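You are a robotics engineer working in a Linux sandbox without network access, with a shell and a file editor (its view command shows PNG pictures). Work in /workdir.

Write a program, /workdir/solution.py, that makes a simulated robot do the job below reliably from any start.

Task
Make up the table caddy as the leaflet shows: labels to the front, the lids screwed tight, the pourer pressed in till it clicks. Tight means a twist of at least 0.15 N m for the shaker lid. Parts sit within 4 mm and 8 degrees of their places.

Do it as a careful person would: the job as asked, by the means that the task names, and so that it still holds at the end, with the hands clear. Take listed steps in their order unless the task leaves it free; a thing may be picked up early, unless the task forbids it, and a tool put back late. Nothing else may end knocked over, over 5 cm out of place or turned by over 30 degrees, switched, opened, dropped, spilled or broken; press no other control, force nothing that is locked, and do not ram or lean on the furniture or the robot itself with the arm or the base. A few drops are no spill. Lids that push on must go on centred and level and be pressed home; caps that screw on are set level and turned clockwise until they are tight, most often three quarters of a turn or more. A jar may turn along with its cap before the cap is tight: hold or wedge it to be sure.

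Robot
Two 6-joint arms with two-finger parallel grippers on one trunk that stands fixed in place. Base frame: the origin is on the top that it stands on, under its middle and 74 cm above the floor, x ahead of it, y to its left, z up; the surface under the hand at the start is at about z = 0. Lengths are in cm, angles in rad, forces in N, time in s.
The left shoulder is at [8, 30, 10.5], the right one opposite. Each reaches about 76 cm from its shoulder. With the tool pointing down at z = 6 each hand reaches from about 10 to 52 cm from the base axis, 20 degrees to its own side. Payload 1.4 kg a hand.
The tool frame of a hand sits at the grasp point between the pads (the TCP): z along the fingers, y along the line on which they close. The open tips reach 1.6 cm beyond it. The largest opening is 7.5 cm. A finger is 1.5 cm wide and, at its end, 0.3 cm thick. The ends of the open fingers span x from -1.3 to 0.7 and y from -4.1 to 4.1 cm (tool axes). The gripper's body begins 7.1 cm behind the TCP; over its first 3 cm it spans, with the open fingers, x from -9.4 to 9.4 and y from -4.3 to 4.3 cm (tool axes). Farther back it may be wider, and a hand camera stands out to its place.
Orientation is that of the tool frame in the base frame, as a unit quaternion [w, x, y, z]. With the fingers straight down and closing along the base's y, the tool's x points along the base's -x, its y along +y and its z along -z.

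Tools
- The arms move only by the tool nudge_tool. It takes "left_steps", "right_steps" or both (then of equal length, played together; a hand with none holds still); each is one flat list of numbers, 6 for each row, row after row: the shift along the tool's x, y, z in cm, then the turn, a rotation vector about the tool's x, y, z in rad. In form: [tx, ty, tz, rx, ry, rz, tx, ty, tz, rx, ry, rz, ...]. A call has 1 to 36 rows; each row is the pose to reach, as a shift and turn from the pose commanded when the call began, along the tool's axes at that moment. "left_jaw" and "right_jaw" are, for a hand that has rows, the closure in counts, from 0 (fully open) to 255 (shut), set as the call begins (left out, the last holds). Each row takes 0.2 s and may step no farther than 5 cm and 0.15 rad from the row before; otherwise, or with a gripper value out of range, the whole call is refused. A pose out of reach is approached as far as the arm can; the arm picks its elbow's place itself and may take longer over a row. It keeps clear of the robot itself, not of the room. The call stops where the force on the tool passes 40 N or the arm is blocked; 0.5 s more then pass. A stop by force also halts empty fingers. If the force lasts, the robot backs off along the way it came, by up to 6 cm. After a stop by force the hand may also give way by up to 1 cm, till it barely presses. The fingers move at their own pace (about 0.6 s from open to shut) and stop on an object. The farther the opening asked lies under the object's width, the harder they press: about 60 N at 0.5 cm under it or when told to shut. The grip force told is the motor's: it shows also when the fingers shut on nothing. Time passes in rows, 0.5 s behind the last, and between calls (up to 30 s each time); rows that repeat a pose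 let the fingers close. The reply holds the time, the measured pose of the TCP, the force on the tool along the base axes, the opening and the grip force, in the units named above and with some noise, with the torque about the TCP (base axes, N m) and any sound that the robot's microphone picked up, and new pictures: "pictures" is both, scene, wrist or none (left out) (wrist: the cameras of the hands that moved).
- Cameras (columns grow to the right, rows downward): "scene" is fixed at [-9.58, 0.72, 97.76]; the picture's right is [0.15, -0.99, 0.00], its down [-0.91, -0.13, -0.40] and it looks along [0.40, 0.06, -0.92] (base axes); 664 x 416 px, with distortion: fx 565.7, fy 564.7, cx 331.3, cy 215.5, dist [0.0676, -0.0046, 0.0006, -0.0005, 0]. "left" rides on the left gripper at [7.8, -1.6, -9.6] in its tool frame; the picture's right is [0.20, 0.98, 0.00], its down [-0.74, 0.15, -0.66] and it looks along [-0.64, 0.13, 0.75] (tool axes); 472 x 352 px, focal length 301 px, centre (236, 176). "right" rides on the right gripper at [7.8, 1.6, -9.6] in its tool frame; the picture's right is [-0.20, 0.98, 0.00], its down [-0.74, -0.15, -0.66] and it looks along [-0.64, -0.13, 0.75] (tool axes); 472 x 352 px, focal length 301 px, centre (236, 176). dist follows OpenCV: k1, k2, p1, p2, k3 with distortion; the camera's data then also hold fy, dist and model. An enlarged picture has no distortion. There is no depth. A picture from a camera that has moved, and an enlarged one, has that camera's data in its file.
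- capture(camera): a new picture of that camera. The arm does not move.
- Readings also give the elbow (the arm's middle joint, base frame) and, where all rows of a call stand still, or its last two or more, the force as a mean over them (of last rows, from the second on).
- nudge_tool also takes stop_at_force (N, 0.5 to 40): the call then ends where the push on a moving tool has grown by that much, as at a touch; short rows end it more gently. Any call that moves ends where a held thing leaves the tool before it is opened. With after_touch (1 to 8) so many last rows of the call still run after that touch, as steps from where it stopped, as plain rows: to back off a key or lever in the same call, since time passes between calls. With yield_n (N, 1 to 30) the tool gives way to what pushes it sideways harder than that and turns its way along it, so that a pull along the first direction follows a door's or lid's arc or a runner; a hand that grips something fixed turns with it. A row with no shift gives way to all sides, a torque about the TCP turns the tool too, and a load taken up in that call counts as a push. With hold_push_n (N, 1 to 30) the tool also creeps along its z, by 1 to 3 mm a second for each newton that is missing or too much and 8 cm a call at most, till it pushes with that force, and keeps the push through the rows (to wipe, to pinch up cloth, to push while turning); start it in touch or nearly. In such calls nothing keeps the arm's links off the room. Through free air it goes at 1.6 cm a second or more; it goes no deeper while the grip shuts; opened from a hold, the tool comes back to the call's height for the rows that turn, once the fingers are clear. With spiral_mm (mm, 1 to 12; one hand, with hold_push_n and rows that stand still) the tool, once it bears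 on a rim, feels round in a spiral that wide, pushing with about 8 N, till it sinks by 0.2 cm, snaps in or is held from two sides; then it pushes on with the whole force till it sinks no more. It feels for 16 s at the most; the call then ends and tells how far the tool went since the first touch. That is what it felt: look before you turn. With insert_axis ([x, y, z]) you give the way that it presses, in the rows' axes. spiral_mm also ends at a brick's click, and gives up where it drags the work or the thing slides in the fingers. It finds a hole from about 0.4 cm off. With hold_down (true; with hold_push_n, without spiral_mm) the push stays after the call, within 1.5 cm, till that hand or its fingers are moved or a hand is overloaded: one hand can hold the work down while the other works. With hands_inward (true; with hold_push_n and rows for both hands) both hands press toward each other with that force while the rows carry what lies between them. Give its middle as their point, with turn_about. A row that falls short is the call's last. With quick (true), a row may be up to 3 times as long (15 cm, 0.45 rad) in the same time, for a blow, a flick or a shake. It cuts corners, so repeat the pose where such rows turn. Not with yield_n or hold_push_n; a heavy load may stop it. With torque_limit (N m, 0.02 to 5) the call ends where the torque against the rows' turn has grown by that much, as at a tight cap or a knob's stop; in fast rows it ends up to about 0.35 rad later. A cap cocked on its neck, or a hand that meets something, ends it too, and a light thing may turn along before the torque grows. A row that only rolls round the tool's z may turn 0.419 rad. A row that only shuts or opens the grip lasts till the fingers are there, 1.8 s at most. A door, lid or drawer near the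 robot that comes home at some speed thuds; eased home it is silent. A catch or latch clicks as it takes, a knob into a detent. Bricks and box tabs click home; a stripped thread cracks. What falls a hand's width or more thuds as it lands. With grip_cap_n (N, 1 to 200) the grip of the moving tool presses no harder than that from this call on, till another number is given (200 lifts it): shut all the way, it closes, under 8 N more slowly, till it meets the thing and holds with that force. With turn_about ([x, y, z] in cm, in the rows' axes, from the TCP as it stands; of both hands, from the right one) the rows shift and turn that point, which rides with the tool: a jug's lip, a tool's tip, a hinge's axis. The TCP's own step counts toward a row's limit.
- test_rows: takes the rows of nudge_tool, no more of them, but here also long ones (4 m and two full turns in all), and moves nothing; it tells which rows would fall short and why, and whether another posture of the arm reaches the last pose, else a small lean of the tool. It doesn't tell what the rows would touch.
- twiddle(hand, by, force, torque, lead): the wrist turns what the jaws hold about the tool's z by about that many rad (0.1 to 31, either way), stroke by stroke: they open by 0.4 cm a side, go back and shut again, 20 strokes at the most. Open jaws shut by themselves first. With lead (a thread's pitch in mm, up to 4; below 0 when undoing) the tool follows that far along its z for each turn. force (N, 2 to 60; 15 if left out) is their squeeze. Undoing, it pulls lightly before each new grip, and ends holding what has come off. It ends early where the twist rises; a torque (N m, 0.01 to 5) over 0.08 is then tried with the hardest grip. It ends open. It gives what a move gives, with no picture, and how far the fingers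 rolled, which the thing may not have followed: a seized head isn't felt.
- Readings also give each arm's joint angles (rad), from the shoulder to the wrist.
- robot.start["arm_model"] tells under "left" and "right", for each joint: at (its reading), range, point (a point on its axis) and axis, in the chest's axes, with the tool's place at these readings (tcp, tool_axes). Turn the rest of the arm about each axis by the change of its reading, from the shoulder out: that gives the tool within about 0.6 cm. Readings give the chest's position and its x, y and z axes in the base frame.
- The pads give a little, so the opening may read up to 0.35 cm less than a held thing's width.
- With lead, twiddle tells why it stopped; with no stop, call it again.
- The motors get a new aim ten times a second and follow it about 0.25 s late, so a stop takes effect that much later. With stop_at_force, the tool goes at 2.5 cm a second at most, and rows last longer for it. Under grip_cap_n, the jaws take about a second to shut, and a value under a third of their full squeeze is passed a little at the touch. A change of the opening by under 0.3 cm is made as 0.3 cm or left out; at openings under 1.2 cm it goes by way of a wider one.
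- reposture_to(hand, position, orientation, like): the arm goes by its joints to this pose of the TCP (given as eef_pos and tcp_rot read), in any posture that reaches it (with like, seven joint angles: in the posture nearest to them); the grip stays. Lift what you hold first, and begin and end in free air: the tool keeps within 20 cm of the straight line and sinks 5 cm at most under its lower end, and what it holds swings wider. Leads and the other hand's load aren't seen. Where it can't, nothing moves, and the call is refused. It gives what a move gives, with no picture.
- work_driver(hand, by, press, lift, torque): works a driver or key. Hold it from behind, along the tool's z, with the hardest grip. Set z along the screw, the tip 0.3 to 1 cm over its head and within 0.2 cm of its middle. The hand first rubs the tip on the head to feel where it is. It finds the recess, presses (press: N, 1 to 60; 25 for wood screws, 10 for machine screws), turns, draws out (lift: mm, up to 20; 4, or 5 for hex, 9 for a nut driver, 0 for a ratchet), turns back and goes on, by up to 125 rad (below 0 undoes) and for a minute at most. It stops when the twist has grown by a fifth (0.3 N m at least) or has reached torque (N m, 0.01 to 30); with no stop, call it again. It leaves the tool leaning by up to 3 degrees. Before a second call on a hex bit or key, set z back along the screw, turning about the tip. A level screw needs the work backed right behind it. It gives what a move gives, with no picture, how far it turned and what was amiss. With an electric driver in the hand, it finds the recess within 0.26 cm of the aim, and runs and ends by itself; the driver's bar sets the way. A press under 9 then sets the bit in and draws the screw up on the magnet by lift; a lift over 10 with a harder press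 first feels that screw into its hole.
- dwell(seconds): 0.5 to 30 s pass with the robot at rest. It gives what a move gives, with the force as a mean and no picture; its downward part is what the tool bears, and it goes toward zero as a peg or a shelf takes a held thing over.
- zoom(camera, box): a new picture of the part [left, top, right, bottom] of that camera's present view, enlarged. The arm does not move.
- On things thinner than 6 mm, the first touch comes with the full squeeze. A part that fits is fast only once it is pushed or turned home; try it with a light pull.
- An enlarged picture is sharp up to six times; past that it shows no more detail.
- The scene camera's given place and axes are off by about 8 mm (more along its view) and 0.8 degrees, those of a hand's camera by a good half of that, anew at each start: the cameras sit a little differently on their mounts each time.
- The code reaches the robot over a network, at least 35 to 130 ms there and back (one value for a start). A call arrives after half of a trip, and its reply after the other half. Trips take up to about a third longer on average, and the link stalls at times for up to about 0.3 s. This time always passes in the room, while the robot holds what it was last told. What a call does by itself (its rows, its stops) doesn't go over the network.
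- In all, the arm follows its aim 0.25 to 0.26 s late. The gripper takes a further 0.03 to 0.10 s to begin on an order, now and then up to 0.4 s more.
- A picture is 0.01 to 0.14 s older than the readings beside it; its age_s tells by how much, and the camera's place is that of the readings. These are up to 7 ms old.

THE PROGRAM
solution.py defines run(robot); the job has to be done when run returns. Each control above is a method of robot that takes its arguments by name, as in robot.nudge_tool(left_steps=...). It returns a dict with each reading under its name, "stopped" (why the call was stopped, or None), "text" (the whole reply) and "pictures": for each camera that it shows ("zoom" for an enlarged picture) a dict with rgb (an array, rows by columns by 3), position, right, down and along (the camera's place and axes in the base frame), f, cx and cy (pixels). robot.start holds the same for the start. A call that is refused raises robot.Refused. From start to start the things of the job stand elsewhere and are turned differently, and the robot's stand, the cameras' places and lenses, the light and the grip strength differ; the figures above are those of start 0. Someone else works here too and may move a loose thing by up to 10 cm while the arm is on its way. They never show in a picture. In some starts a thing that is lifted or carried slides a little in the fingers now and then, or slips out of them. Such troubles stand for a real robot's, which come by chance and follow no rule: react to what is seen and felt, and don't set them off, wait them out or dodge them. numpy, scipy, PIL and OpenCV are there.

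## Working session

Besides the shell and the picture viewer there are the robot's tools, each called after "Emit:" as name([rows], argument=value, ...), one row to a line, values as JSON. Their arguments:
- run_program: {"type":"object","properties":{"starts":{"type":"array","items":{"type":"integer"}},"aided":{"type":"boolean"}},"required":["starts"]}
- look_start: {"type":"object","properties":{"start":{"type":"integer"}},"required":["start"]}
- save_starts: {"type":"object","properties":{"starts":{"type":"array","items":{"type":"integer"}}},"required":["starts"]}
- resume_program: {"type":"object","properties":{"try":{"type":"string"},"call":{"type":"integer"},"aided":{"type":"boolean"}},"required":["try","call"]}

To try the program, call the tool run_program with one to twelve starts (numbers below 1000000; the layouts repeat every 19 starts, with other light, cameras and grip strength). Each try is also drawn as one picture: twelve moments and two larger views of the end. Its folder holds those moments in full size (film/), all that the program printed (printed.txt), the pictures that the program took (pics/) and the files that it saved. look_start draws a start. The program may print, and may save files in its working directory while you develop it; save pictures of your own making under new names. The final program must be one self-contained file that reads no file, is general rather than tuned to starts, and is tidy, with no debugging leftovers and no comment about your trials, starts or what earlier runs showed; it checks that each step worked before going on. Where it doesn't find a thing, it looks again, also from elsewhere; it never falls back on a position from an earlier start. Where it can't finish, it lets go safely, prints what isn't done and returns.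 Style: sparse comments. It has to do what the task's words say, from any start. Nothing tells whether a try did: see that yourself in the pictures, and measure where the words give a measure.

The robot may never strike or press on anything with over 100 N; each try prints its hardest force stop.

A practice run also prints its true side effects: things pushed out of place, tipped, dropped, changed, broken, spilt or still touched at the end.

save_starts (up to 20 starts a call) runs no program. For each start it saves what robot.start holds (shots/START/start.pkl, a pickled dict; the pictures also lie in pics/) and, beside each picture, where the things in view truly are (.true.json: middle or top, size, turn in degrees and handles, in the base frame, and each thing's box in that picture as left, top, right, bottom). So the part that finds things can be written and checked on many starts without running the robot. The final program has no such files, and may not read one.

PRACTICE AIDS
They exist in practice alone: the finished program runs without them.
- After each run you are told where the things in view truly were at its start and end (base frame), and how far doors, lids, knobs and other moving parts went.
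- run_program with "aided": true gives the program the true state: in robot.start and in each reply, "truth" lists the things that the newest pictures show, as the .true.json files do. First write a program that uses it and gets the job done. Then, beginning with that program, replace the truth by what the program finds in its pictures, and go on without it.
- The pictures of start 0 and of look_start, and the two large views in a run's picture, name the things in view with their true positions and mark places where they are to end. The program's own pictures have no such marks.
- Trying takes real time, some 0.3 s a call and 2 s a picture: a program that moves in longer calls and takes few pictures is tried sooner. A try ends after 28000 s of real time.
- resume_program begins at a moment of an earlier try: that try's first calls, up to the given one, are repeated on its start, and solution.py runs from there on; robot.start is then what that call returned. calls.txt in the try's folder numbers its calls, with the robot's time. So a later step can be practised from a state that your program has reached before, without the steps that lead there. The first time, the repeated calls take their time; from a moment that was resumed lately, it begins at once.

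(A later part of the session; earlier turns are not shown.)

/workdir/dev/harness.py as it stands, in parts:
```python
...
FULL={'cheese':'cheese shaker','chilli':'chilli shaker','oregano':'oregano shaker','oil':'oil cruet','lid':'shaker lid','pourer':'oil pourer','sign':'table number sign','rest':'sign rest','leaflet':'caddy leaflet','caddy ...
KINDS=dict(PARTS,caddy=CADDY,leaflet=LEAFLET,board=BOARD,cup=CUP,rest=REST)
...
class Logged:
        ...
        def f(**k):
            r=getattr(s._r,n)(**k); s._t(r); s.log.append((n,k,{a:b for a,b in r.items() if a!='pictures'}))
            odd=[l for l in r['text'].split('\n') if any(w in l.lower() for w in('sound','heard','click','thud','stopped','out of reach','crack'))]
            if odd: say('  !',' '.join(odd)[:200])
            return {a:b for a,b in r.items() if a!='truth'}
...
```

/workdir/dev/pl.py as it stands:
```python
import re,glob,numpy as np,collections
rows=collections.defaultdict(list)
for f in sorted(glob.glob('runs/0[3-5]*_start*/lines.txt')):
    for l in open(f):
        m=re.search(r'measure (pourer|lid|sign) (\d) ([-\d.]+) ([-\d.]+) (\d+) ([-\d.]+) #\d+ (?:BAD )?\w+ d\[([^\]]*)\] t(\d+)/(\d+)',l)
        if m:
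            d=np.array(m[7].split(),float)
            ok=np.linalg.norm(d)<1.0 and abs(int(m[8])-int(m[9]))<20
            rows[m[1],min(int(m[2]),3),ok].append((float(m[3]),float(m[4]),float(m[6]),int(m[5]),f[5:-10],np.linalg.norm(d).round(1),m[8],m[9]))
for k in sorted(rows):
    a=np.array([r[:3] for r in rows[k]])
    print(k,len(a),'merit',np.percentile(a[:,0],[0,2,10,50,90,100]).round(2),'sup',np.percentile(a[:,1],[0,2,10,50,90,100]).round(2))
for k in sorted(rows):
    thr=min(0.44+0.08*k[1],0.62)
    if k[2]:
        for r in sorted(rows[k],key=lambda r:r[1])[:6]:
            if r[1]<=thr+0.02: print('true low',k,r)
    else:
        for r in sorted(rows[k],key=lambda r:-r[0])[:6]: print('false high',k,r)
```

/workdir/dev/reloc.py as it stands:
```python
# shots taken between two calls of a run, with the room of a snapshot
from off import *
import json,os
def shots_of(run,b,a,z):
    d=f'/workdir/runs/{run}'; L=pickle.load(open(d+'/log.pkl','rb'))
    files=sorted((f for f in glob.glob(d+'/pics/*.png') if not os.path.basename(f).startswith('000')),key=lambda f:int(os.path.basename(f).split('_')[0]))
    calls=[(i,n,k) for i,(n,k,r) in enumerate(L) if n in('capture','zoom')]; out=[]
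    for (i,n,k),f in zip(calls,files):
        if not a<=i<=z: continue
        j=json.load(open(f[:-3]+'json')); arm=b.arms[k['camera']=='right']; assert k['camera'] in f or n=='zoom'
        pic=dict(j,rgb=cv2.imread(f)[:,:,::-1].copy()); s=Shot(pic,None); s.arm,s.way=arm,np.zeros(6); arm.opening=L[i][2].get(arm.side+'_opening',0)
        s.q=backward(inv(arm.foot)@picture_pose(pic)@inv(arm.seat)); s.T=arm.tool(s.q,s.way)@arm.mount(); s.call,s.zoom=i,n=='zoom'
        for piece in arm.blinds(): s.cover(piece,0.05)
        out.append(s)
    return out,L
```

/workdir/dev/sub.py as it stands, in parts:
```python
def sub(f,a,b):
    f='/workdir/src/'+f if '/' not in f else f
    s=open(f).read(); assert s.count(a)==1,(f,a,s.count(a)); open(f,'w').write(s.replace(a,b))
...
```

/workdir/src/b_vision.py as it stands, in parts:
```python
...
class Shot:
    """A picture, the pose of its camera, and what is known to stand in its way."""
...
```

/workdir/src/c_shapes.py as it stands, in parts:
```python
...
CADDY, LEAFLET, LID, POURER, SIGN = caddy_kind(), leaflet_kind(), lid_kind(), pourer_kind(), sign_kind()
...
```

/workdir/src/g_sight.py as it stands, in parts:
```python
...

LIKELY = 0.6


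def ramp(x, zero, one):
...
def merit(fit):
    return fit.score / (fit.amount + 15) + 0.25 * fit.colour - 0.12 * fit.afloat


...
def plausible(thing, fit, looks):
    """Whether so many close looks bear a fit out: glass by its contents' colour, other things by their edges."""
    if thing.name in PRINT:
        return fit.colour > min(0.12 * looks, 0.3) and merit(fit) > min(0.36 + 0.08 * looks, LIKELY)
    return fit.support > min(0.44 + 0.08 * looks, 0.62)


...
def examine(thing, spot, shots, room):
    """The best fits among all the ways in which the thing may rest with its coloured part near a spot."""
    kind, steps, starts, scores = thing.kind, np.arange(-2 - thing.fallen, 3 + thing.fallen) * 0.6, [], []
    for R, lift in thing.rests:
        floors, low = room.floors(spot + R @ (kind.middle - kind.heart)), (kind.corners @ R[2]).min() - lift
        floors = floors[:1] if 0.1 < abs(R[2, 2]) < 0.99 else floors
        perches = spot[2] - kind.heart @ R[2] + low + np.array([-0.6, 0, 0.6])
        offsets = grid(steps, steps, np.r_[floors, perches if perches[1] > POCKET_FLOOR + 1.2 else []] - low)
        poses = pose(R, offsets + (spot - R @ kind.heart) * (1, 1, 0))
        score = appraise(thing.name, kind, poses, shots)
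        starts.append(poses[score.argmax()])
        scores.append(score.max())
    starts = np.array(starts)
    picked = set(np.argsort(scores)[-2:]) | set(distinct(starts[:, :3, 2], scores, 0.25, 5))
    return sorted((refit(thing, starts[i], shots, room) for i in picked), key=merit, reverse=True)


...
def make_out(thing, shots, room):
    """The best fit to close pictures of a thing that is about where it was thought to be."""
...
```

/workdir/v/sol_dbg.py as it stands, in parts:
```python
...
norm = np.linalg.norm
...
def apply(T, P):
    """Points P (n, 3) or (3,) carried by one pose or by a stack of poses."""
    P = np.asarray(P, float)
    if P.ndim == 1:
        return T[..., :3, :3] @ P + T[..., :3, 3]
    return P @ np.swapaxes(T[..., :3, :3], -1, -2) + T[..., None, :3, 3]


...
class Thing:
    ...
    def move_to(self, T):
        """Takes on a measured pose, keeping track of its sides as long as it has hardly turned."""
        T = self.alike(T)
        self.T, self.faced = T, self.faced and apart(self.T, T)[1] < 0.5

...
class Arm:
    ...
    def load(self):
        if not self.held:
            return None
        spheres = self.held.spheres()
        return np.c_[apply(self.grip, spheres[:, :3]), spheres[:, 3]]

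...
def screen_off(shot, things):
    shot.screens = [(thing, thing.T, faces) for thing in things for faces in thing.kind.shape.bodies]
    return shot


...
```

```bash
cd /workdir && sed -n 1,115p src/d_room.py; cat dev/s5.py; cat dev/s4.py
```

```text
from c_shapes import *  # BUILD


# ---------------------------------------------------------------- the room

@dataclass(eq=False)
class Thing:
    name: str
    kind: Kind
    T: np.ndarray
    faced: bool = False  # whether it is known which side its label is on
    fallen: bool = False

    @property
    def rests(self):
        return self.kind.rests + (self.kind.tumbles if self.fallen else [])

    @property
    def middle(self):
        return apply(self.T, self.kind.middle)

    @property
    def heart(self):
        return apply(self.T, self.kind.heart)

    @property
    def corners(self):
        return apply(self.T, self.kind.corners)

    @property
    def bounds(self):
        return apply(self.T, block(self.kind.corners.min(0) - 0.5, self.kind.corners.max(0) + 0.5))

    def move_to(self, T):
        """Takes on a measured pose, keeping track of its sides as long as it has hardly turned."""
        T = self.alike(T)
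        self.T, self.faced = T, self.faced and apart(self.T, T)[1] < 0.5

    def alike(self, T):
        """Of the poses that look like T, the one nearest to its own."""
        poses = T @ self.kind.symmetries
        return poses[apart(self.T, poses)[1].argmin()]

    def solids(self):
        return [Solid(self.T @ s.T, s.half, s.corner) for s in self.kind.solids]

    def spheres(self):
        """Small spheres over its surface, in its own frame."""
        out = []
        for s in self.kind.solids:
            r = min(0.5, s.half.min())
            P = grid(*(np.linspace(r - h, h - r, int(1.3 * (h - r) + 1.99)) for h in s.half))
            d = s.distance(P)
            P[:, :2] -= unit(P[:, :2]) * np.maximum(d + r, 0)[:, None]
            out.append(np.c_[apply(s.T, P), np.full(len(P), r)][d > -r - 0.1])
        return np.concatenate(out)


class Room:
    """What is known to stand on the table."""

    def __init__(self):
        self.things, self.unknown = [], []
        self.fence(74, 52, -58)

    def fence(self, back, left, right):
        """Sets what the arms keep away from: the robot itself and whatever lies beyond the work area."""
        self.area = (8, right + 3, back - 6, left - 3)
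        self.fixtures = [slab((-40, -7, 0), (6, 7, 100)), slab((back, -200, 0), (200, 200, 100)),
                         slab((back - 44, left, 0), (200, 200, 100)), slab((-100, -200, 0), (200, right, 100)),
                         slab((back - 50, -200, 0), (200, right + 17, 4))]
        self.fixtures += [slab((-4, y - 10, 0), (10, y + 10, 1)) for y in (-30, 30)]
        self.fixtures += [slab((-1, y - 7, 0), (13, y + 7, 17), 7) for y in (-30, 30)]

    def __getitem__(self, name):
        return next((thing for thing in self.things if thing.name == name), None)

    def add(self, thing):
        self.things.append(thing)
        return thing

    def solids(self, skip=()):
        return self.fixtures + self.unknown + [s for thing in self.things if thing not in skip for s in thing.solids()]

    def floors(self, p, reach=2.5):
        """Heights of what a thing near a point may stand on."""
        found, table = set(), True
        for thing in self.things:
            if thing.kind in (BOARD, CADDY):
                outside = (np.abs(apply(inv(thing.T), p)[:2]) - thing.kind.solids[0].half[:2]).max()
                table &= outside > -reach
                if outside < reach / 3:
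                    found.add(BOARD_TOP if thing.kind is BOARD else POCKET_FLOOR)
        return sorted(found | {0.0} if table else found)

    def gap(self, points, but=None):
        """Distances from points to the nearest fixture or thing, boards apart."""
        things = [thing for thing in self.things if thing is not but and thing.kind not in (BOARD, CUP)]
        return distance_to(self.fixtures + [s for thing in things for s in thing.solids()], points)

    def bears(self, thing, T):
        """Whether a thing at T would be borne from all sides of its middle, and not be stuck in another part."""
        spheres = thing.spheres()
        P = apply(T, spheres[:, :3])
        gaps = {other: distance_to(other.solids(), P) - spheres[:, 3] for other in self.things if other is not thing}
        touching = P[np.min([P[:, 2] - spheres[:, 3], *gaps.values()], 0) < 0.5] - apply(T, thing.kind.middle)
        reach = (touching @ rot(2, np.arange(12) * np.pi / 6)[:, 0].T).max(0, initial=-9).min()
        return reach > -0.4 and all(gap.min() > -0.8 for other, gap in gaps.items() if other.name in PRINT)

    def taken(self, thing, T):
        """Whether a thing at T would lie where one of its like is known to be."""
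        others = [other for other in self.things if other is not thing and other.kind is thing.kind]
        return any(norm(other.middle - apply(T, thing.kind.middle)) < 1.5 for other in others)


# s5.py name run : make_out on the recorded groups of close-ups, with errors against the truth
from reloc import *
name,run=sys.argv[1:3]; d=f'/workdir/runs/{run}'; SH=pickle.load(open(d+'/shots.pkl','rb')); b=load(run,run+'/snap_wake'); kind=KINDS[name]; n=0
room=copy.copy(b.room); room.things=[o for o in b.room.things if o.kind is not kind]
for j,(call,tag,p,fits,truth) in enumerate(SH):
    if tag!='measure' or fits[0][0]!=name: continue
    T=fits[0][1]; t=min([t for t in truth if t['name'].endswith(FULL[name])],key=lambda t:norm(apply(T,kind.middle)-t['centre']))
    s=Shot(p,p['T']); s.covered=p['covered']; s.arm=b.arms[p['side']=='right']; s=screen_off(s,room.things)
    th=Thing(name,kind,T); f=make_out(th,[s],room); n+=1
    print('#%d%s'%(j,p['side'][0]),(apply(f.T,kind.middle)-t['centre']).round(2),'t%.0f/%d m%.2f s%.2f c%.2f a%.0f'%(57.3*np.arccos(np.clip(f.T[2,2],-1,1)),t['tilt'],merit(f),f.support,f.colour,f.amount),plausible(th,f,1))
    if n>=int(sys.argv[3]): break
# s4.py name runglob : make_out on recorded first close-ups, as a fallen thing
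from reloc import *
from multiprocessing import Pool
name=sys.argv[1]
def one(run):
    d=f'/workdir/runs/{run}'; SH=pickle.load(open(d+'/shots.pkl','rb')); out=[]
    snaps=sorted((pickle.load(open(f,'rb'))['n'],os.path.basename(f)[:-4]) for f in glob.glob(d+'/snap_*.pkl')); cur=None; last=-9
    for j,(call,tag,p,fits,truth) in enumerate(SH):
        if tag!='measure' or fits[0][0]!=name: continue
        first=call>last+3; last=call
        if not first: continue
        sn=max([s for s in snaps if s[0]<=call] or [snaps[0]])
        if sn!=cur: cur=sn; b=load(run,run+'/'+sn[1],sn[0]); L=pickle.load(open(d+'/log.pkl','rb'))
        ts=[t for t in L[call][2].get('truth') or [] if t['name'].endswith(FULL[name])]; T=fits[0][1]; kind=KINDS[name]
        t=min(ts,key=lambda t:norm(apply(T,kind.middle)-t['centre']),default=None)
        if t is not None and norm(apply(T,kind.middle)-t['centre'])>2.5: t=None
        room=copy.copy(b.room); room.things=[o for o in b.room.things if o.kind is not kind]
        s=Shot(p,p['T']); s.covered=p['covered']; s.arm=b.arms[p['side']=='right']; s=screen_off(s,room.things)
        th=Thing(name,kind,T,fallen=True); f=make_out(th,[s],room); tilt=57.3*np.arccos(np.clip(f.T[2,2],-1,1))
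        out.append((run,j,t and t['tilt'],tilt,merit(f),f.support,f.colour,f.amount,plausible(th,f,1)))
    return out
if __name__=='__main__':
    runs=[d.split('/')[-1] for g in sys.argv[2:] for d in sorted(glob.glob('/workdir/runs/'+g))]; R=[]
    with Pool(2,maxtasksperchild=1) as p:
        for o in p.imap(one,runs): R+=o
    good=[r for r in R if r[2] is not None and abs(r[2]-r[3])<12 and r[8]]
    for k,g in (('up',[r for r in good if r[2]<45]),('other',[r for r in good if r[2]>=45])): print(k,len(g),'merit,support,colour pct',*np.percentile([r[4:7] for r in g] or [[0]*3],(0,10,50),0))
    for r in R:
        if r not in good and (r[2] is not None or r[8]): print('%s #%d true %s got %.0f m%.2f s%.2f c%.2f a%.0f %s'%r)
    print('ghosts rejected',sum(r[2] is None and not r[8] for r in R))
```

```bash
cd /workdir && grep -n -A32 "def look" src/e_arm.py; grep -n -A26 "^def screen_off" src/*.py; grep -n -A22 "def cover\|def clear" src/b_vision.py; cat dev/reloc.py; cat dev/s1.py
```

```text
293:    def look(self, around=None):
294-        """A picture from the hand camera, enlarged round the given points."""
295-        half, centre = self.lens.size / 2, None
296-        if around is not None:
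297-            uv = np.clip(self.lens.pixels(apply(inv(self.tool() @ self.mount()), around)), 0, self.lens.size)
298-            half = half * np.clip(((uv.max(0) - uv.min(0) + 24) / self.lens.size).max(), 0.2, 1)
299-            centre = np.clip((uv.max(0) + uv.min(0)) / 2, half, self.lens.size - half)
300-        if half[0] < 0.45 * self.lens.size[0]:
301-            box = np.r_[np.ceil(centre - half), np.floor(centre + half)].tolist()
302-            picture = self.robot.zoom(camera=self.side, box=box)["pictures"]["zoom"]
303-        else:
304-            picture = self.robot.capture(camera=self.side)["pictures"][self.side]
305-        shot = Shot(picture, None)
306-        shot.arm, shot.way = self, self.way
307-        shot.q = backward(inv(self.foot) @ picture_pose(picture) @ inv(self.seat))
308-        shot.T = self.tool(shot.q, shot.way) @ self.mount()
309-        for piece in self.blinds():
310-            shot.cover(piece, 0.008 * self.margin ** 2)
311-        return shot
312-
313-    def stances(self):
314-        """Many postures from which the camera looks down on the table."""
315-        Q = self.random.uniform((-1.7, -0.9, -1.0, -1.9, -1.25, -1.9), (1.7, 1.3, 1.1, -0.12, 1.25, 1.9), (160000, 6))
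316-        T = np.concatenate([self.foot @ forward(part)[0] for part in np.split(Q, 16)])
317-        x, y, z = T[:, :3, 3].T
318-        keep = (z > 6) & (z < 38) & (x > 10) & (x < 56) & (y * self.sign > -20) & (T[:, 2, 2] < -0.35)
319-        return Q[keep & ((T @ self.seat)[:, 2, 2] < -0.25)]
320-
321-    def sights(self, points):
322-        """For each stance: the camera's place, and which of the points are in its picture."""
323-        if self.cameras[0] is not self.errors:
324-            self.cameras = self.errors, self.tool(self.postures) @ self.mount()
325-        self.lens.covered[:] = 0
src/f_calib.py:6:def screen_off(shot, things):
src/f_calib.py-7-    shot.screens = [(thing, thing.T, faces) for thing in things for faces in thing.kind.shape.bodies]
src/f_calib.py-8-    return shot
src/f_calib.py-9-
src/f_calib.py-10-
src/f_calib.py-11-def find_caddy(shot):
src/f_calib.py-12-    places = grid(np.arange(24, 46, 0.6), np.arange(-22, 27, 0.6), (-0.08, 0, 0.08))
src/f_calib.py-13-    poses = pose(rot(2, places[:, 2]), places * (1, 1, 0))
src/f_calib.py-14-    score = sum(edge_scores(CADDY.shape, part, shot, 4, 200)[0] for part in (poses, shift((0, 0, 2)) @ poses))
src/f_calib.py-15-    fits = [lock_on_caddy(shot, poses[i], 0.06) for i in distinct(places, score, 2.5, 5)]
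src/f_calib.py-16-    return max(fits, key=lambda fit: fit.score * fit.support)
src/f_calib.py-17-
src/f_calib.py-18-
src/f_calib.py-19-def lock_on_caddy(shot, T, reach):
src/f_calib.py-20-    starts = sweep(CADDY.shape, T, shot, reach) if reach else [T]
src/f_calib.py-21-    fits = [fit_edges(CADDY.shape, start, [shot], stiffness(2, 2, 2, 0.1, 0.1, 0.1)) for start in starts]
src/f_calib.py-22-    return max(fits, key=lambda fit: fit.score * fit.support)
src/f_calib.py-23-
src/f_calib.py-24-
src/f_calib.py-25-class Calibration:
src/f_calib.py-26-    """Finds the caddy's place and both arms' errors from how the caddy appears in their pictures."""
src/f_calib.py-27-
src/f_calib.py-28-    def __init__(self, arms, caddy):
src/f_calib.py-29-        self.arms, self.caddy, self.sightings = arms, caddy, {arm: [] for arm in arms}
src/f_calib.py-30-        self.place = np.r_[caddy.T[:2, 3], 0.0]
src/f_calib.py-31-
src/f_calib.py-32-    def add(self, shot, fit):
131:    def cover(self, corners, grow):
132-        """Marks the outline of a convex body, given in the camera's frame, as hidden."""
133-        corners = corners[corners[:, 2] > 0.5]
134-        hull = cv2.convexHull(np.clip(self.pixels(corners), -9000, 9000).astype(np.int32))
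135-        cv2.fillConvexPoly(self.covered, hull, 1)
136-        cv2.polylines(self.covered, [hull], True, 1, max(1, int(2 * grow * self.f)))
137-
138:    def clear(self, P, but=None):
139-        free = np.ones(len(P), bool)
140-        for owner, T, faces in self.screens:
141-            if owner is not but:
142-                free &= ~hidden(apply(inv(T), P), apply(inv(T), self.eye), faces, 0.0)
143-        return free
144-
145-    @lru_cache(maxsize=6)
146-    def sharp_edges(self):
147-        """For twelve directions, how clearly an edge runs across them at each pixel, up to 127."""
148-        image, maps = np.log(self.smooth + 20), []
149-        gx, gy = cv2.Sobel(image, -1, 1, 0) / 8, cv2.Sobel(image, -1, 0, 1) / 8
150-        xx, xy, yy = (gx * gx).sum(2), (gx * gy).sum(2), (gy * gy).sum(2)
151-        for c, s in zip(np.cos(np.arange(12) * np.pi / 12).tolist(), np.sin(np.arange(12) * np.pi / 12).tolist()):
152-            energy = np.maximum(c * c * xx + 2 * c * s * xy + s * s * yy, 0)
153-            clarity = np.sqrt(energy) / (np.sqrt(energy) + 0.04) * (energy / (xx + yy + 1e-9)) ** 3
154-            maps.append(np.uint8(np.rint(127 * clarity)))
155-        return maps
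156-
157-    @lru_cache(maxsize=12)
158-    def edge_maps(self, blur):
159-        """The same for the neighbourhood of each pixel, less what all directions have in common."""
160-        disc = cv2.getStructuringElement(cv2.MORPH_ELLIPSE, (2 * blur + 1,) * 2)
# shots taken between two calls of a run, with the room of a snapshot
from off import *
import json,os
def shots_of(run,b,a,z):
    d=f'/workdir/runs/{run}'; L=pickle.load(open(d+'/log.pkl','rb'))
    files=sorted((f for f in glob.glob(d+'/pics/*.png') if not os.path.basename(f).startswith('000')),key=lambda f:int(os.path.basename(f).split('_')[0]))
    calls=[(i,n,k) for i,(n,k,r) in enumerate(L) if n in('capture','zoom')]; out=[]
    for (i,n,k),f in zip(calls,files):
        if not a<=i<=z: continue
        j=json.load(open(f[:-3]+'json')); arm=b.arms[k['camera']=='right']; assert k['camera'] in f or n=='zoom'
        pic=dict(j,rgb=cv2.imread(f)[:,:,::-1].copy()); s=Shot(pic,None); s.arm,s.way=arm,np.zeros(6); arm.opening=L[i][2].get(arm.side+'_opening',0)
        s.q=backward(inv(arm.foot)@picture_pose(pic)@inv(arm.seat)); s.T=arm.tool(s.q,s.way)@arm.mount(); s.call,s.zoom=i,n=='zoom'
        for piece in arm.blinds(): s.cover(piece,0.05)
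        out.append(s)
    return out,L
# s1.py RUN name: survey shots that contain the thing, with the cue
from surv import *
run,name=sys.argv[1:3]
b,truth=survey_of(run)
ims=[]
for t in truth:
    if not t['name'].endswith(FULL[name]): continue
    p=np.array(t['centre'],float)+(UP*4 if name=='sign' else 0); print(t['name'],t['centre'],t['tilt'],t['yaw'])
    for k,s in enumerate(b.shots):
        uv=s.project(p)
        if apply(inv(s.T),p)[2]<3 or not ((uv>-10)&(uv<s.size+10)).all(): continue
        im=s.rgb[:,:,::-1].copy(); cv2.circle(im,tuple(int(x) for x in uv),25,(255,0,255),1); cv2.putText(im,'%d d%.0f'%(k,norm(s.eye-p)),(5,20),0,.6,(255,0,0),2)
        c=np.uint8(255*cue(s,name).astype(np.float32)*(1-.6*s.covered)); ims+=[im,np.dstack([c]*3)]
cv2.imwrite('v/a.png',mont(ims[:12],4,1))
```

```bash
cd /workdir && cat dev/surv.py; cat dev/s2.py; cat dev/sub.py; sed -n 1,60p dev/off.py
```

```text
# offline survey shots of a run: b,truth=survey_of(run)
from off import *
import json,os
def survey_of(run):
    d=f'/workdir/runs/{run}'; L=pickle.load(open(d+'/log.pkl','rb'))
    snaps=sorted(glob.glob(d+'/snap_*.pkl'),key=lambda f:pickle.load(open(f,'rb'))['n'])
    b=load(run,run+'/'+os.path.basename(snaps[0])[:-4],0)
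    first=int(next(l for l in open(d+'/lines.txt') if ' seek ' in l).split()[0])
    files=sorted((f for f in glob.glob(d+'/pics/*.png') if not os.path.basename(f).startswith('000')),key=lambda f:int(os.path.basename(f).split('_')[0]))
    calls=[(i,k) for i,(n,k,r) in enumerate(L) if n in('capture','zoom')]
    b.shots=[]
    for (i,k),f in zip(calls,files):
        if i>first: break
        j=json.load(open(f[:-3]+'json')); arm=b.arms[k['camera']=='right']; assert k['camera'] in f
        pic=dict(j,rgb=cv2.imread(f)[:,:,::-1].copy()); s=Shot(pic,None); s.arm,s.way=arm,np.zeros(6); arm.opening=0
        s.q=backward(inv(arm.foot)@picture_pose(pic)@inv(arm.seat)); s.T=arm.tool(s.q,s.way)@arm.mount()
        for piece in arm.blinds(): s.cover(piece,0.05)
        b.shots.append(s)
    truth=[]
    for n,k,r in L[:first+1]:
        for t in r.get('truth') or []:
            if 'size' in t and not any(t['name']==u['name'] and norm(np.subtract(t['centre'],u['centre']))<2 for u in truth): truth.append(t)
    return b,truth
# s2.py names runglob : offline search test against the truth
from surv import *
from multiprocessing import Pool
names=sys.argv[1].split(',')
def one(run):
    try: b,truth=survey_of(run)
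    except Exception as e: return None
    if len(b.shots)<10: return None
    x,y=b.caddy.T[:2,3]; out=[]
    base=[t for t in b.room.things if t.name in('caddy','leaflet','board','cup')]
    if len(base)<5: return None
    def true_things(name,kind):
        for t in truth:
            if t['name'].endswith(FULL[name]): yield t
    b.room.things=list(base)
    order=[]
    for name,kind in PARTS:
        if name not in order: order.append(name)
    for name in order:
        kind=dict(PARTS)[name]; ts=list(true_things(name,kind))
        for k in range(len(ts)):
            th=Thing(name,kind,np.eye(4)); got=None
            if name in names:
                t0=time.time(); fits=search(th,[screen_off(s,b.room.things) for s in b.shots],(11,y-52,x+24,y+52),b.room)
                err=[min(norm(apply(f.T,kind.middle)-t['centre']) for t in ts) for f in fits]
                rank=next((i for i,e in enumerate(err) if e<2.5),-1)
                out.append('%s %s rank %d %.0fs '%(run,name,rank,time.time()-t0)+' | '.join('%s m%.2f s%.2f a%.0f c%.2f'%('T%.1f'%e if e<2.5 else 'F',merit(f),f.support,f.amount,f.colour) for f,e in list(zip(fits,err))[:3]))
                if rank>=0: got=min(ts,key=lambda t:norm(apply(fits[rank].T,kind.middle)-t['centre'])); th.T=fits[rank].T
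            if got is None:
                got=ts[0]; R=rot(2,np.radians(got['yaw']+90))
                if got['tilt']>45: ts.remove(got); continue
                th.T=pose(R,np.array(got['centre'])-R@kind.middle)
            ts.remove(got); b.room.add(th)
    return out
if __name__=='__main__':
    runs=[d.split('/')[-1] for d in sorted(glob.glob('/workdir/runs/'+sys.argv[2]))]
    with Pool(2,maxtasksperchild=1) as p:
        for o in p.imap(one,runs):
            for l in o or []: print(l,flush=True)
def sub(f,a,b):
    f='/workdir/src/'+f if '/' not in f else f
    s=open(f).read(); assert s.count(a)==1,(f,a,s.count(a)); open(f,'w').write(s.replace(a,b))
def cut(f,a,b,new):
    f='/workdir/src/'+f if '/' not in f else f
    s=open(f).read(); assert s.count(a)==1,(f,a,s.count(a)); i=s.index(a); j=s.index(b,i+1) if b else len(s); open(f,'w').write(s[:i]+new+s[j:])
# offline state: b=load(run,snap,call)
from common import *
from k_job import *
import builtins; builtins.say=lambda *a,**k:None; builtins.versus=lambda t:''
src=open('/workdir/dev/harness.py').read(); exec(src[:src.index('_run=run')].replace('def say','def _say'))
class R:
    Refused=RuntimeError
def load(run,snap,call=-1):
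    r=R(); r.start=[x[2] for x in pickle.load(open(f'/workdir/runs/{run}/log.pkl','rb'))[:call+1 or None] if 'left_opening' in x[2]][-1]; return restore(Job,r,f'/workdir/runs/{snap}.pkl')
```

```bash
cd /workdir && cp -r src dev/src_v3 && cd dev && export OMP_NUM_THREADS=1 && time python s2.py sign '05[02]_start*' 2>&1 | cut -c1-170
```

```text
050_start85 sign rank 0 3s T0.2 m0.92 s0.78 a306 c0.69 | F m0.40 s0.34 a339 c0.31
050_start86 sign rank 0 3s T0.1 m0.77 s0.66 a355 c0.55 | F m0.55 s0.48 a56 c0.68 | F m0.40 s0.34 a313 c0.31
050_start87 sign rank 0 4s T0.3 m0.90 s0.82 a310 c0.46 | F m0.64 s0.49 a152 c0.76 | F m0.61 s0.58 a101 c0.41
050_start88 sign rank 0 4s T0.3 m0.88 s0.76 a369 c0.59 | F m0.61 s0.86 a26 c0.29 | F m0.39 s0.36 a149 c0.25
050_start89 sign rank 0 4s T0.2 m0.84 s0.71 a352 c0.61 | F m0.43 s0.33 a306 c0.49 | F m0.41 s0.35 a326 c0.32
050_start90 sign rank 0 3s T0.2 m0.83 s0.69 a485 c0.64 | F m0.38 s0.34 a162 c0.26
050_start91 sign rank 0 3s T0.4 m0.91 s0.78 a416 c0.66 | F m0.45 s0.34 a330 c0.50
050_start92 sign rank 0 3s T0.3 m0.93 s0.77 a437 c0.73 | F m0.37 s0.34 a177 c0.23
052_start112 sign rank 0 3s T0.3 m0.88 s0.74 a504 c0.65 | F m0.39 s0.30 a260 c0.42
052_start116 sign rank 0 3s T0.3 m0.89 s0.77 a306 c0.62 | F m0.41 s0.41 a183 c0.16
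052_start16 sign rank 0 4s T0.3 m0.89 s0.73 a477 c0.72 | F m0.32 s0.27 a309 c0.23
052_start71 sign rank 0 4s T0.0 m0.86 s0.72 a321 c0.67 | F m0.50 s0.40 a361 c0.46
052_start87 sign rank 0 4s T0.2 m0.88 s0.78 a410 c0.50 | F m0.64 s0.52 a179 c0.61 | F m0.53 s0.49 a84 c0.45
052_start93 sign rank 0 5s T0.6 m0.80 s0.69 a362 c0.58 | F m0.52 s0.38 a317 c0.60 | F m0.37 s0.30 a340 c0.33
052_start94 sign rank 0 3s T0.2 m0.90 s0.76 a261 c0.72 | F m0.66 s0.70 a57 c0.42
052_start95 sign rank 0 4s T0.2 m0.96 s0.81 a296 c0.75 | F m0.36 s0.32 a133 c0.30
real	0m43.194s
user	1m16.615s
sys	0m3.300s
```

```bash
cd /workdir && cat > dev/s6.py <<'EOF'
# s6.py run name idx.. : make_out on recorded close-ups from the recorded first fit
from reloc import *
run,name=sys.argv[1:3]; d=f'/workdir/runs/{run}'; SH=pickle.load(open(d+'/shots.pkl','rb')); b=load(run,run+'/snap_wake'); kind=KINDS[name]
room=copy.copy(b.room); room.things=[o for o in b.room.things if o.kind is not kind and o.name!='rest']
shots=[]; th=None
for j in map(int,sys.argv[3:]):
    call,tag,p,fits,truth=SH[j]; T=fits[0][1]; th=th or Thing(name,kind,T)
    t=min([t for t in truth if t['name'].endswith(FULL[name])],key=lambda t:norm(apply(T,kind.middle)-t['centre']))
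    s=Shot(p,p['T']); s.covered=p['covered']; s.arm=b.arms[p['side']=='right']; shots.append(screen_off(s,room.things))
    t0=time.time(); f=make_out(th,shots,room); th.move_to(f.T)
    print('#%d'%j,(apply(f.T,kind.middle)-t['centre']).round(2),'t%.0f/%d m%.2f s%.2f c%.2f a%.0f'%(57.3*np.arccos(np.clip(f.T[2,2],-1,1)),t['tilt'],merit(f),f.support,f.colour,f.amount),plausible(th,f,len(shots)),'%.1fs'%(time.time()-t0))
EOF
cd dev && export OMP_NUM_THREADS=1 && python s6.py 050_start86 sign 2 3 && python - <<'EOF'
from sub import *
sub('g_sight.py','''    kind, steps, starts, scores = thing.kind, np.arange(-2 - thing.fallen, 3 + thing.fallen) * 0.6, [], []
''','''    kind, reach, starts, scores = thing.kind, 4 if thing.kind is SIGN else 2 + thing.fallen, [], []
    steps = np.arange(-reach, reach + 1) * 0.6
''')
sub('g_sight.py','''    return fit.support > min(0.44 + 0.08 * looks, 0.62)
''','''    return fit.support > min(0.44 + 0.08 * looks, 0.62) + {"sign": 0.05, "pourer": -0.06}.get(thing.name, 0)
''')
EOF
python s6.py 050_start86 sign 2 3; python s6.py 050_start86 sign 7 8;  python s6.py 050_start86 sign 63 64; python s6.py 052_start93 pourer 8 9; time python s2.py sign '05[02]_start*' 2>&1 | cut -c1-170
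```

```text
#2 [-0.14  1.78 -0.02] t0/0 m0.58 s0.56 c0.37 a97 True 0.7s
#3 [ 0.22 -0.2  -0.02] t0/0 m0.90 s0.78 c0.69 a198 True 1.5s
#2 [ 0.25  0.04 -0.02] t0/0 m0.63 s0.65 c0.28 a98 True 1.1s
#3 [ 0.23 -0.22 -0.02] t0/0 m0.90 s0.78 c0.69 a198 True 2.0s
#7 [-25.59   2.35  -2.2 ] t23/0 m0.71 s0.73 c0.79 a35 True 1.1s
#8 [-26.43   2.4   -2.41] t32/0 m0.73 s0.63 c0.67 a117 False 2.2s
#63 [-30.43   3.12  -5.77] t82/4 m0.64 s0.56 c0.76 a60 False 1.1s
#64 [-30.99   1.92  -8.16] t90/4 m0.61 s0.43 c0.83 a170 False 2.5s
#8 [-0.14  0.35  0.03] t90/90 m0.70 s0.59 c0.66 a133 True 1.0s
#9 [-0.09  0.12  0.04] t90/90 m0.76 s0.59 c0.79 a244 True 2.2s
050_start85 sign rank 0 5s T0.2 m0.92 s0.78 a306 c0.69 | F m0.40 s0.34 a339 c0.31
050_start86 sign rank 0 6s T0.3 m0.81 s0.69 a349 c0.59 | F m0.59 s0.48 a103 c0.69 | F m0.42 s0.37 a185 c0.32
050_start87 sign rank 0 8s T0.3 m0.90 s0.82 a310 c0.46 | F m0.64 s0.49 a153 c0.76 | F m0.62 s0.48 a205 c0.70
050_start88 sign rank 0 7s T0.3 m0.88 s0.76 a369 c0.59 | F m0.61 s0.86 a26 c0.29 | F m0.39 s0.36 a149 c0.25
050_start89 sign rank 0 7s T0.2 m0.84 s0.71 a352 c0.62 | F m0.45 s0.37 a350 c0.35 | F m0.44 s0.33 a305 c0.50
050_start90 sign rank 0 5s T0.2 m0.83 s0.69 a485 c0.64 | F m0.38 s0.34 a162 c0.26
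050_start91 sign rank 0 5s T0.4 m0.92 s0.78 a416 c0.66 | F m0.45 s0.34 a330 c0.50
050_start92 sign rank 0 5s T0.3 m0.93 s0.77 a437 c0.74 | F m0.37 s0.34 a177 c0.23
052_start112 sign rank 0 5s T0.3 m0.88 s0.74 a504 c0.65 | F m0.39 s0.30 a260 c0.42
052_start116 sign rank 0 4s T0.2 m0.86 s0.74 a307 c0.65 | F m0.40 s0.38 a229 c0.16
052_start16 sign rank 0 5s T0.3 m0.89 s0.73 a477 c0.72 | F m0.31 s0.28 a263 c0.20
052_start71 sign rank 0 5s T0.0 m0.86 s0.72 a321 c0.67 | F m0.50 s0.40 a357 c0.46
052_start87 sign rank 0 6s T0.2 m0.88 s0.78 a410 c0.50 | F m0.63 s0.47 a210 c0.75 | F m0.53 s0.49 a84 c0.45
052_start93 sign rank 0 6s T0.6 m0.80 s0.68 a362 c0.58 | F m0.50 s0.37 a202 c0.62 | F m0.37 s0.30 a340 c0.33
052_start94 sign rank 0 4s T0.2 m0.90 s0.76 a261 c0.72 | F m0.66 s0.70 a57 c0.42
052_start95 sign rank 0 6s T0.2 m0.96 s0.81 a296 c0.75 | F m0.36 s0.32 a133 c0.30
real	0m59.635s
user	1m47.538s
sys	0m3.464s
```

```bash
cd /workdir/dev && python - <<'EOF'
from sub import *
sub('g_sight.py','''    return fit.support > min(0.44 + 0.08 * looks, 0.62) + {"sign": 0.05, "pourer": -0.06}.get(thing.name, 0)
''','''    return fit.support > LEAST_SUPPORT[thing.name][min(looks, 3) - 1]
''')
sub('g_sight.py','''LIKELY = 0.6
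''','''LIKELY = 0.6
LEAST_SUPPORT = {"lid": (0.52, 0.6, 0.62), "sign": (0.52, 0.65, 0.66), "pourer": (0.46, 0.54, 0.56)}  # by looks
''')
EOF
cd .. && grep -n "plausible" src/*.py; cat src/j_hands.py
```

```text
src/g_sight.py:125:def plausible(thing, fit, looks):
src/h_bench.py:175:            if not plausible(thing, fit, len(shots)) or self.room.taken(thing, fit.T):
from i_plan import *  # BUILD


# ---------------------------------------------------------------- handling things

class Hands(Bench):
    """Taking, carrying and setting down, each checked by sight."""

    def glance(self, arm):
        return screen_off(arm.look(), self.room.things)

    def grasp(self, thing, leg):
        arm, holds = self.use(leg.arm), HOLDS[thing.kind]
        G, width, standoff = holds.G[leg.hold], holds.width[leg.hold], holds.standoff[leg.hold]
        arm.jaws(min(width + SPARE + 3 * apart(thing.T, thing.alike(leg.start))[1], FULL_OPENING))
        Q = arm.solve(backed(leg.start @ G, standoff + np.array([1.5, 0.7, 0])))
        good = (arm.leeway(Q) > 0.03) & (arm.gaps(np.nan_to_num(Q)) > arm.margin)
        arm.travel(Q[good.argmax() if good.any() else -1])
        shot = self.glance(arm)
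        fit = coloured(thing, track(thing, thing.T, shot, on_table(thing, thing.T, 0.4, 0.2, 0.015, 0.05)), [shot])
        say("   pregrasp %.2f %.2f %.0f" % (merit(fit), fit.colour, fit.amount), fit.T[:3, 3] - thing.T[:3, 3], shot=shot, fits=[(thing, fit.T)])  # DEBUG
        if merit(fit) < 0.5 or norm(fit.T[:2, 3] - thing.T[:2, 3]) > 0.9:
            raise arm.balk(arm.tool(), f"the {thing.name} is no longer where it was")
        T = fit.T @ inv(thing.T) @ leg.start @ G
        arm.glide(backed(T, standoff))
        arm.settle(backed(T, standoff), 0.15, 2)
        if arm.glide(T, 0.8) or apart(arm.tool(), T)[0] > 1.2 or arm.settle(T, 0.08, 4) > 0.7:
            arm.glide(backed(T, standoff))
            raise arm.balk(T, f"the hand met something on its way to the {thing.name}")
        if holds.flush[leg.hold]:
            arm.settle(raised(T, -0.45), 0.08, 2)
        arm.jaws(0)
        say("   shut", arm=arm, T=T)  # DEBUG
        if not -0.45 < arm.opening - width < 0.45:
            self.release(arm, width, standoff)
            raise arm.balk(T, f"the jaws did not close well on the {thing.name}")
        arm.held, arm.grip, arm.leg, arm.clasp = thing, inv(G), leg, arm.opening
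        thing.T = leg.start = T @ arm.grip

    def push(self, thing, whim):
        """Shoves a thing out of a tight spot."""
        for arm in self.arms:
            arm.balked = []
        arm, first, last = plan_push(self.arms, thing, whim)
        say(" push", arm.side, first[:3, 3], first[:3, 2], last[:3, 3] - first[:3, 3])  # DEBUG
        self.use(arm).jaws(0)
        arm.travel(arm.solve(raised(first, 4)))
        if not (arm.glide(first, 0.7, stop_at_force=12) or arm.settle(first, 0.15, 3) > 0.7):
            arm.glide(last, 0.6, stop_at_force=15)
            way = unit(last[:3, 3] - first[:3, 3])
            thing.T = shift(way * max(way @ (arm.tool() - first)[:3, 3] - 1.2, 0)) @ thing.T
        arm.relax()
        arm.rise()
        thing.fallen = True

    def lift(self, arm):
        stopped = arm.glide(raised(arm.leg.start @ inv(arm.grip), LIFT + 0.3), 0.7)
        if stopped:
            raise Trouble(f"the {arm.held.name} could not be lifted: {stopped}")
        self.check_hold(arm)

    def check_hold(self, arm):
        """Measures how a thing sits in the fingers, in which it may have slid; gives the picture."""
        thing = arm.held
        if arm.emptied():
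            raise Trouble(f"the {thing.name} slipped out of the fingers")
        shot, fits = self.glance(arm), []
        tool = arm.tool(shot.q, shot.way)
        holds = HOLDS[thing.kind]
        # A jar that keeps the jaws wider than its faces is rolled between them.
        roll = 0.6 * max(arm.opening - holds.width[arm.leg.hold] + 0.02, 0) * (thing.name in PRINT)
        # A slight swing of the flat sign does not show from here.
        swing = 0.002 if thing.kind is SIGN else 0.05
        tries = [(tool @ grip, 0.2, swing) for grip in (arm.grip, inv(holds.G[arm.leg.hold]))]
        tries += [(raised(tool @ arm.grip, -drop), 0.6, 0.15) for drop in (0.7, 2, 3.5, 5)]
        for T, slide, swing in tries:
            prior = spread(thing, T, tool, slide, 0.06, slide, 0.012, swing, 0.012)
            prior = np.linalg.inv(np.linalg.inv(prior) + np.diag([0] * 5 + [roll ** 2]))
            fits.append(coloured(thing, track(thing, T, shot, prior), [shot]))
        fit = fits[np.argmax([merit(fit) for fit in fits] + np.array([0.07, 0.05, 0, 0, 0, 0]))]
        say("   hold %.2f %.2f %.0f" % (merit(fit), fit.colour, fit.amount), untwist(inv(tool) @ fit.T @ inv(arm.grip)) * (1, 1, 1, 57, 57, 57), shot=shot, fits=[(thing, fit.T)])  # DEBUG
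        if fit is not fits[0]: say(" slid %.2f %.2f" % (merit(fit), merit(fits[0])), untwist(inv(tool) @ fit.T @ inv(arm.grip)) * (1, 1, 1, 57, 57, 57), versus(Thing(thing.name, thing.kind, fit.T, thing.faced)))  # DEBUG
        if merit(fit) > 0.47:
            arm.grip, thing.T = inv(tool) @ fit.T, fit.T
        elif fits[0].amount > 35:
            raise Trouble(f"the {thing.name} cannot be made out in the fingers")
        if abs(arm.opening - arm.clasp) > 0.6:
            raise Trouble(f"the {thing.name} has slid from its hold")
        return screen_off(shot, self.room.things)

    def poise(self, arm, T, hover, locate):
        """Carries a thing to a height over its place T, which locate finds anew in each picture.

        Gives the tool's pose for that place.
        """
        arm.travel(arm.solve(raised(T @ inv(arm.grip), hover)))
        for _ in range(5):
            found = locate(self.check_hold(arm))
            tool = (arm.held.alike(found) if arm.held.kind.round else found) @ inv(arm.grip)
            far, turned = apart(arm.tool(), raised(tool, hover))
            say("   poise", arm=arm, T=raised(tool, hover))  # DEBUG
            if far < 0.3 and turned < 0.025:
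                return tool
            if arm.gaps(arm.line(arm.tool(), T @ inv(arm.grip))[-1:])[0] < -0.3 or arm.glide(raised(tool, hover)):
                break
            arm.settle(raised(tool, hover), 0.1, 3)
        raise arm.balk(tool, f"the {arm.held.name} could not be brought over its place")

    def lower(self, arm, tool):
        """Lets the held thing down till it bears on something; gives how high over the tool pose that is."""
        for height in np.arange(arm.tool()[2, 3] - tool[2, 3] - 0.4, -1.4, -0.4):
            arm.settle(raised(tool, height), 0, 1)
            say("   lower", arm=arm, T=raised(tool, height))  # DEBUG
            lag = arm.tool()[2, 3] - tool[2, 3] - height
            if lag + 0.06 * (arm.force[2] + arm.held.kind.weight) > 0.58 or arm.emptied():
                break
        return arm.tool()[2, 3] - tool[2, 3]

    def feed(self, arm, aim, rim, pitch):
        """Feels the held thing down into an opening whose rim it meets so high over its place.

        aim() gives the tool's pose for that place; it is asked anew after every few misses.
        """
        for k in range(24):
            if k % 4 == 0:
                T = tool = aim()
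                over = rim + 0.45
            else:
                T = shift(pitch * np.sqrt(k) * np.array([np.cos(2.4 * k), np.sin(2.4 * k), 0])) @ tool
            arm.settle(raised(T, over), 0.05, 6)
            say("   over", arm=arm, T=raised(T, over))  # DEBUG
            reached = self.lower(arm, T)
            if arm.emptied():
                raise Trouble(f"the {arm.held.name} slipped out of the fingers")
            if reached < min(0.7, rim / 2):
                return
            over = max(reached, rim - 0.3) + 0.5
            arm.glide(raised(T, over))
        raise Trouble(f"the {arm.held.name} does not go in")

    def release(self, arm, width, standoff):
        arm.held = None
        arm.relax()
        arm.jaws(min(width + SPARE - 0.4, FULL_OPENING))
        arm.withdraw(standoff)

    def let_go(self, arm, T):
        """Leaves the held thing at T."""
        holds, thing = HOLDS[arm.held.kind], arm.held
        self.release(arm, holds.width[arm.leg.hold], holds.standoff[arm.leg.hold] + 0.5)
        thing.T, thing.fallen = T, thing.fallen and T[2, 2] < 0.9

    def set_down(self, arm, T):
        tool = self.poise(arm, T, 2.0, lambda shot: T)
        arm.glide(raised(tool, 0.6), 0.5)
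        self.lower(arm, tool)
        self.let_go(arm, T)

    def put_back(self, arm):
        """Sets the held thing down by feel, where it was taken from or on the free table."""
        with contextlib.suppress(Trouble):
            self.check_hold(arm)
        thing = arm.held
        places = np.r_[[arm.leg.start], resting_places(thing, self.room), [on_floor(thing.kind, thing.T, 0)]]
        tools = places @ inv(arm.grip)
        Q = arm.solve(np.array([tools, raised(tools, LIFT)]))
        good = (arm.leeway(Q).min(0) > 0) & (arm.gaps(np.nan_to_num(Q[0]), alone=True) > -0.15)
        far, turned = apart(arm.tool(), tools)
        cost = np.where(good, far + 10 * turned + 15 * (np.arange(len(far)) > 0), np.inf)
        best = np.r_[cost[:-1], 1e3].argmin()
        T, tool = places[best], tools[best]
        say(" put back", best, T[:3, 3], T[2, 2])  # DEBUG
        if norm(arm.tool()[:2, 3] - tool[:2, 3]) > 1 or turned[best] > 0.1:
            arm.rise(arm.aim[2, 3] + 4)
            arm.travel(Q[1, best])
        arm.settle(raised(tool, max(arm.tool()[2, 3] - tool[2, 3], 0.5)), 0.1, 3)
        rim = self.lower(arm, tool)
        if rim > 0.8 and T[2, 2] > 0.99 and thing.kind in (SIGN, POURER):
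            self.feed(arm, lambda: tool, rim, 0.1)
        self.let_go(arm, T)

    def spot_caddy(self, shot):
        T = self.caddy.T
        fit = track(self.caddy, T, shot, spread(self.caddy, T, T, 0.3, 0.3, 0.15, 0.006, 0.006, 0.015))
        say("   caddy %.2f %.0f" % (fit.support, fit.amount), untwist(inv(self.caddy.T) @ fit.T) * (1, 1, 1, 57, 57, 57), shot=shot, fits=[(self.caddy, fit.T)])  # DEBUG
        if fit.amount < 30:
            return T
        if fit.support < 0.55:
            raise Trouble("the caddy is no longer where it was")
        return fit.T
```

```bash
cd /workdir && sed -n 61,84p runs/050_start86/lines.txt | cut -c1-170
```

```text
187    measure chilli 1 0.76 0.59 155 0.89 #24 BAD chilli d[-0.55  0.24 -0.02] t90/90 y0
187    marks [0.89  nan  nan 0.16]
189    measure chilli 2 0.74 0.54 301 0.90 #25 BAD chilli d[-0.38  0.15 -0.02] t90/90 y0 faced
189  leg BAD chilli d[-0.38  0.15 -0.02] t90/90 y0 faced left tilt -60 w4.6 cost 9.1 final
192    pregrasp 0.72 0.87 139 [ 0.02 -0.06 -0.22] #26 BAD chilli d[-0.37  0.08 -0.25] t90/90 y0 faced
198    shut F [0.0, -0.4, 0.6] Mz -0.06 op 4.85 err [ 0.07 -0.16  0.19] 0.7
200    hold 0.67 0.85 87 [ 0.01  0.03  0.15 -4.01 -0.25 -1.73] #27 chilli d[-0.21  0.01  0.04] t90/89 y0 faced
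203    hold 0.71 0.83 87 [ 0.02  0.01 -0.   -1.69  0.48 -1.06] #28 chilli d[-0.15  0.01 -0.32] t0/2 y-2 faced
203    caddy 0.76 132 [-0.07  0.08 -0.    0.06  0.56  0.14] #29 caddy d[ 0.11 -0.01 -0.2 ] t1/0 y0
203    poise F [-0.2, 0.3, -1.0] Mz -0.01 op 4.83 err [ 0.07 -0.08  0.12] 2.0
207    hold 0.74 0.85 88 [-0.28 -0.03  0.22 -1.6  -1.87 -1.07] #30 chilli d[ 0.2  -0.03 -0.1 ] t1/2 y0 faced
207    caddy 0.76 136 [-0.04 -0.02  0.08 -0.05  0.45 -0.03] #31 caddy d[ 0.13 -0.11 -0.12] t0/0 y0
207    poise F [0.6, -0.4, -2.3] Mz 0.01 op 4.83 err [0.31 0.08 0.01] 2.5
211    hold 0.74 0.83 87 [ 0.24  0.04 -0.2   1.43  1.42  1.04] #32 chilli d[-0.1  -0.05 -0.17] t2/0 y-2 faced
211    caddy 0.77 144 [-0.04 -0.02  0.11 -0.08  0.43 -0.03] #33 caddy d[ 0.13 -0.1  -0.09] t0/0 y0
211    poise F [0.1, 0.3, -1.7] Mz -0.02 op 4.83 err [-0.32  0.11 -0.13] 2.3
215    hold 0.74 0.86 88 [-0.26 -0.03  0.2  -1.11 -1.41 -0.85] #34 chilli d[0.18 0.03 0.01] t1/1 y-1 faced
215    caddy 0.77 139 [-0.05  0.04  0.09  0.02  0.45 -0.07] #35 caddy d[ 0.13 -0.05 -0.11] t0/0 y0
215    poise F [0.1, 0.0, -2.0] Mz 0.01 op 4.83 err [ 0.29 -0.1   0.02] 1.9
220    hold 0.72 0.83 84 [ 0.26  0.04 -0.22  0.96  1.24  0.64] #36 chilli d[-0.17  0.   -0.16] t2/0 y-2 faced
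220    caddy 0.77 138 [-0.09 -0.04  0.08  0.04  0.4  -0.11] #37 caddy d[ 0.08 -0.13 -0.12] t0/0 y0
220    poise F [-0.1, 0.3, -1.1] Mz -0.01 op 4.8 err [-0.23  0.19  0.02] 1.6
223   poise:1974 < feed:1993 < pocket:2139 < persist:2334
snap trouble224 call 223 MB 338
```

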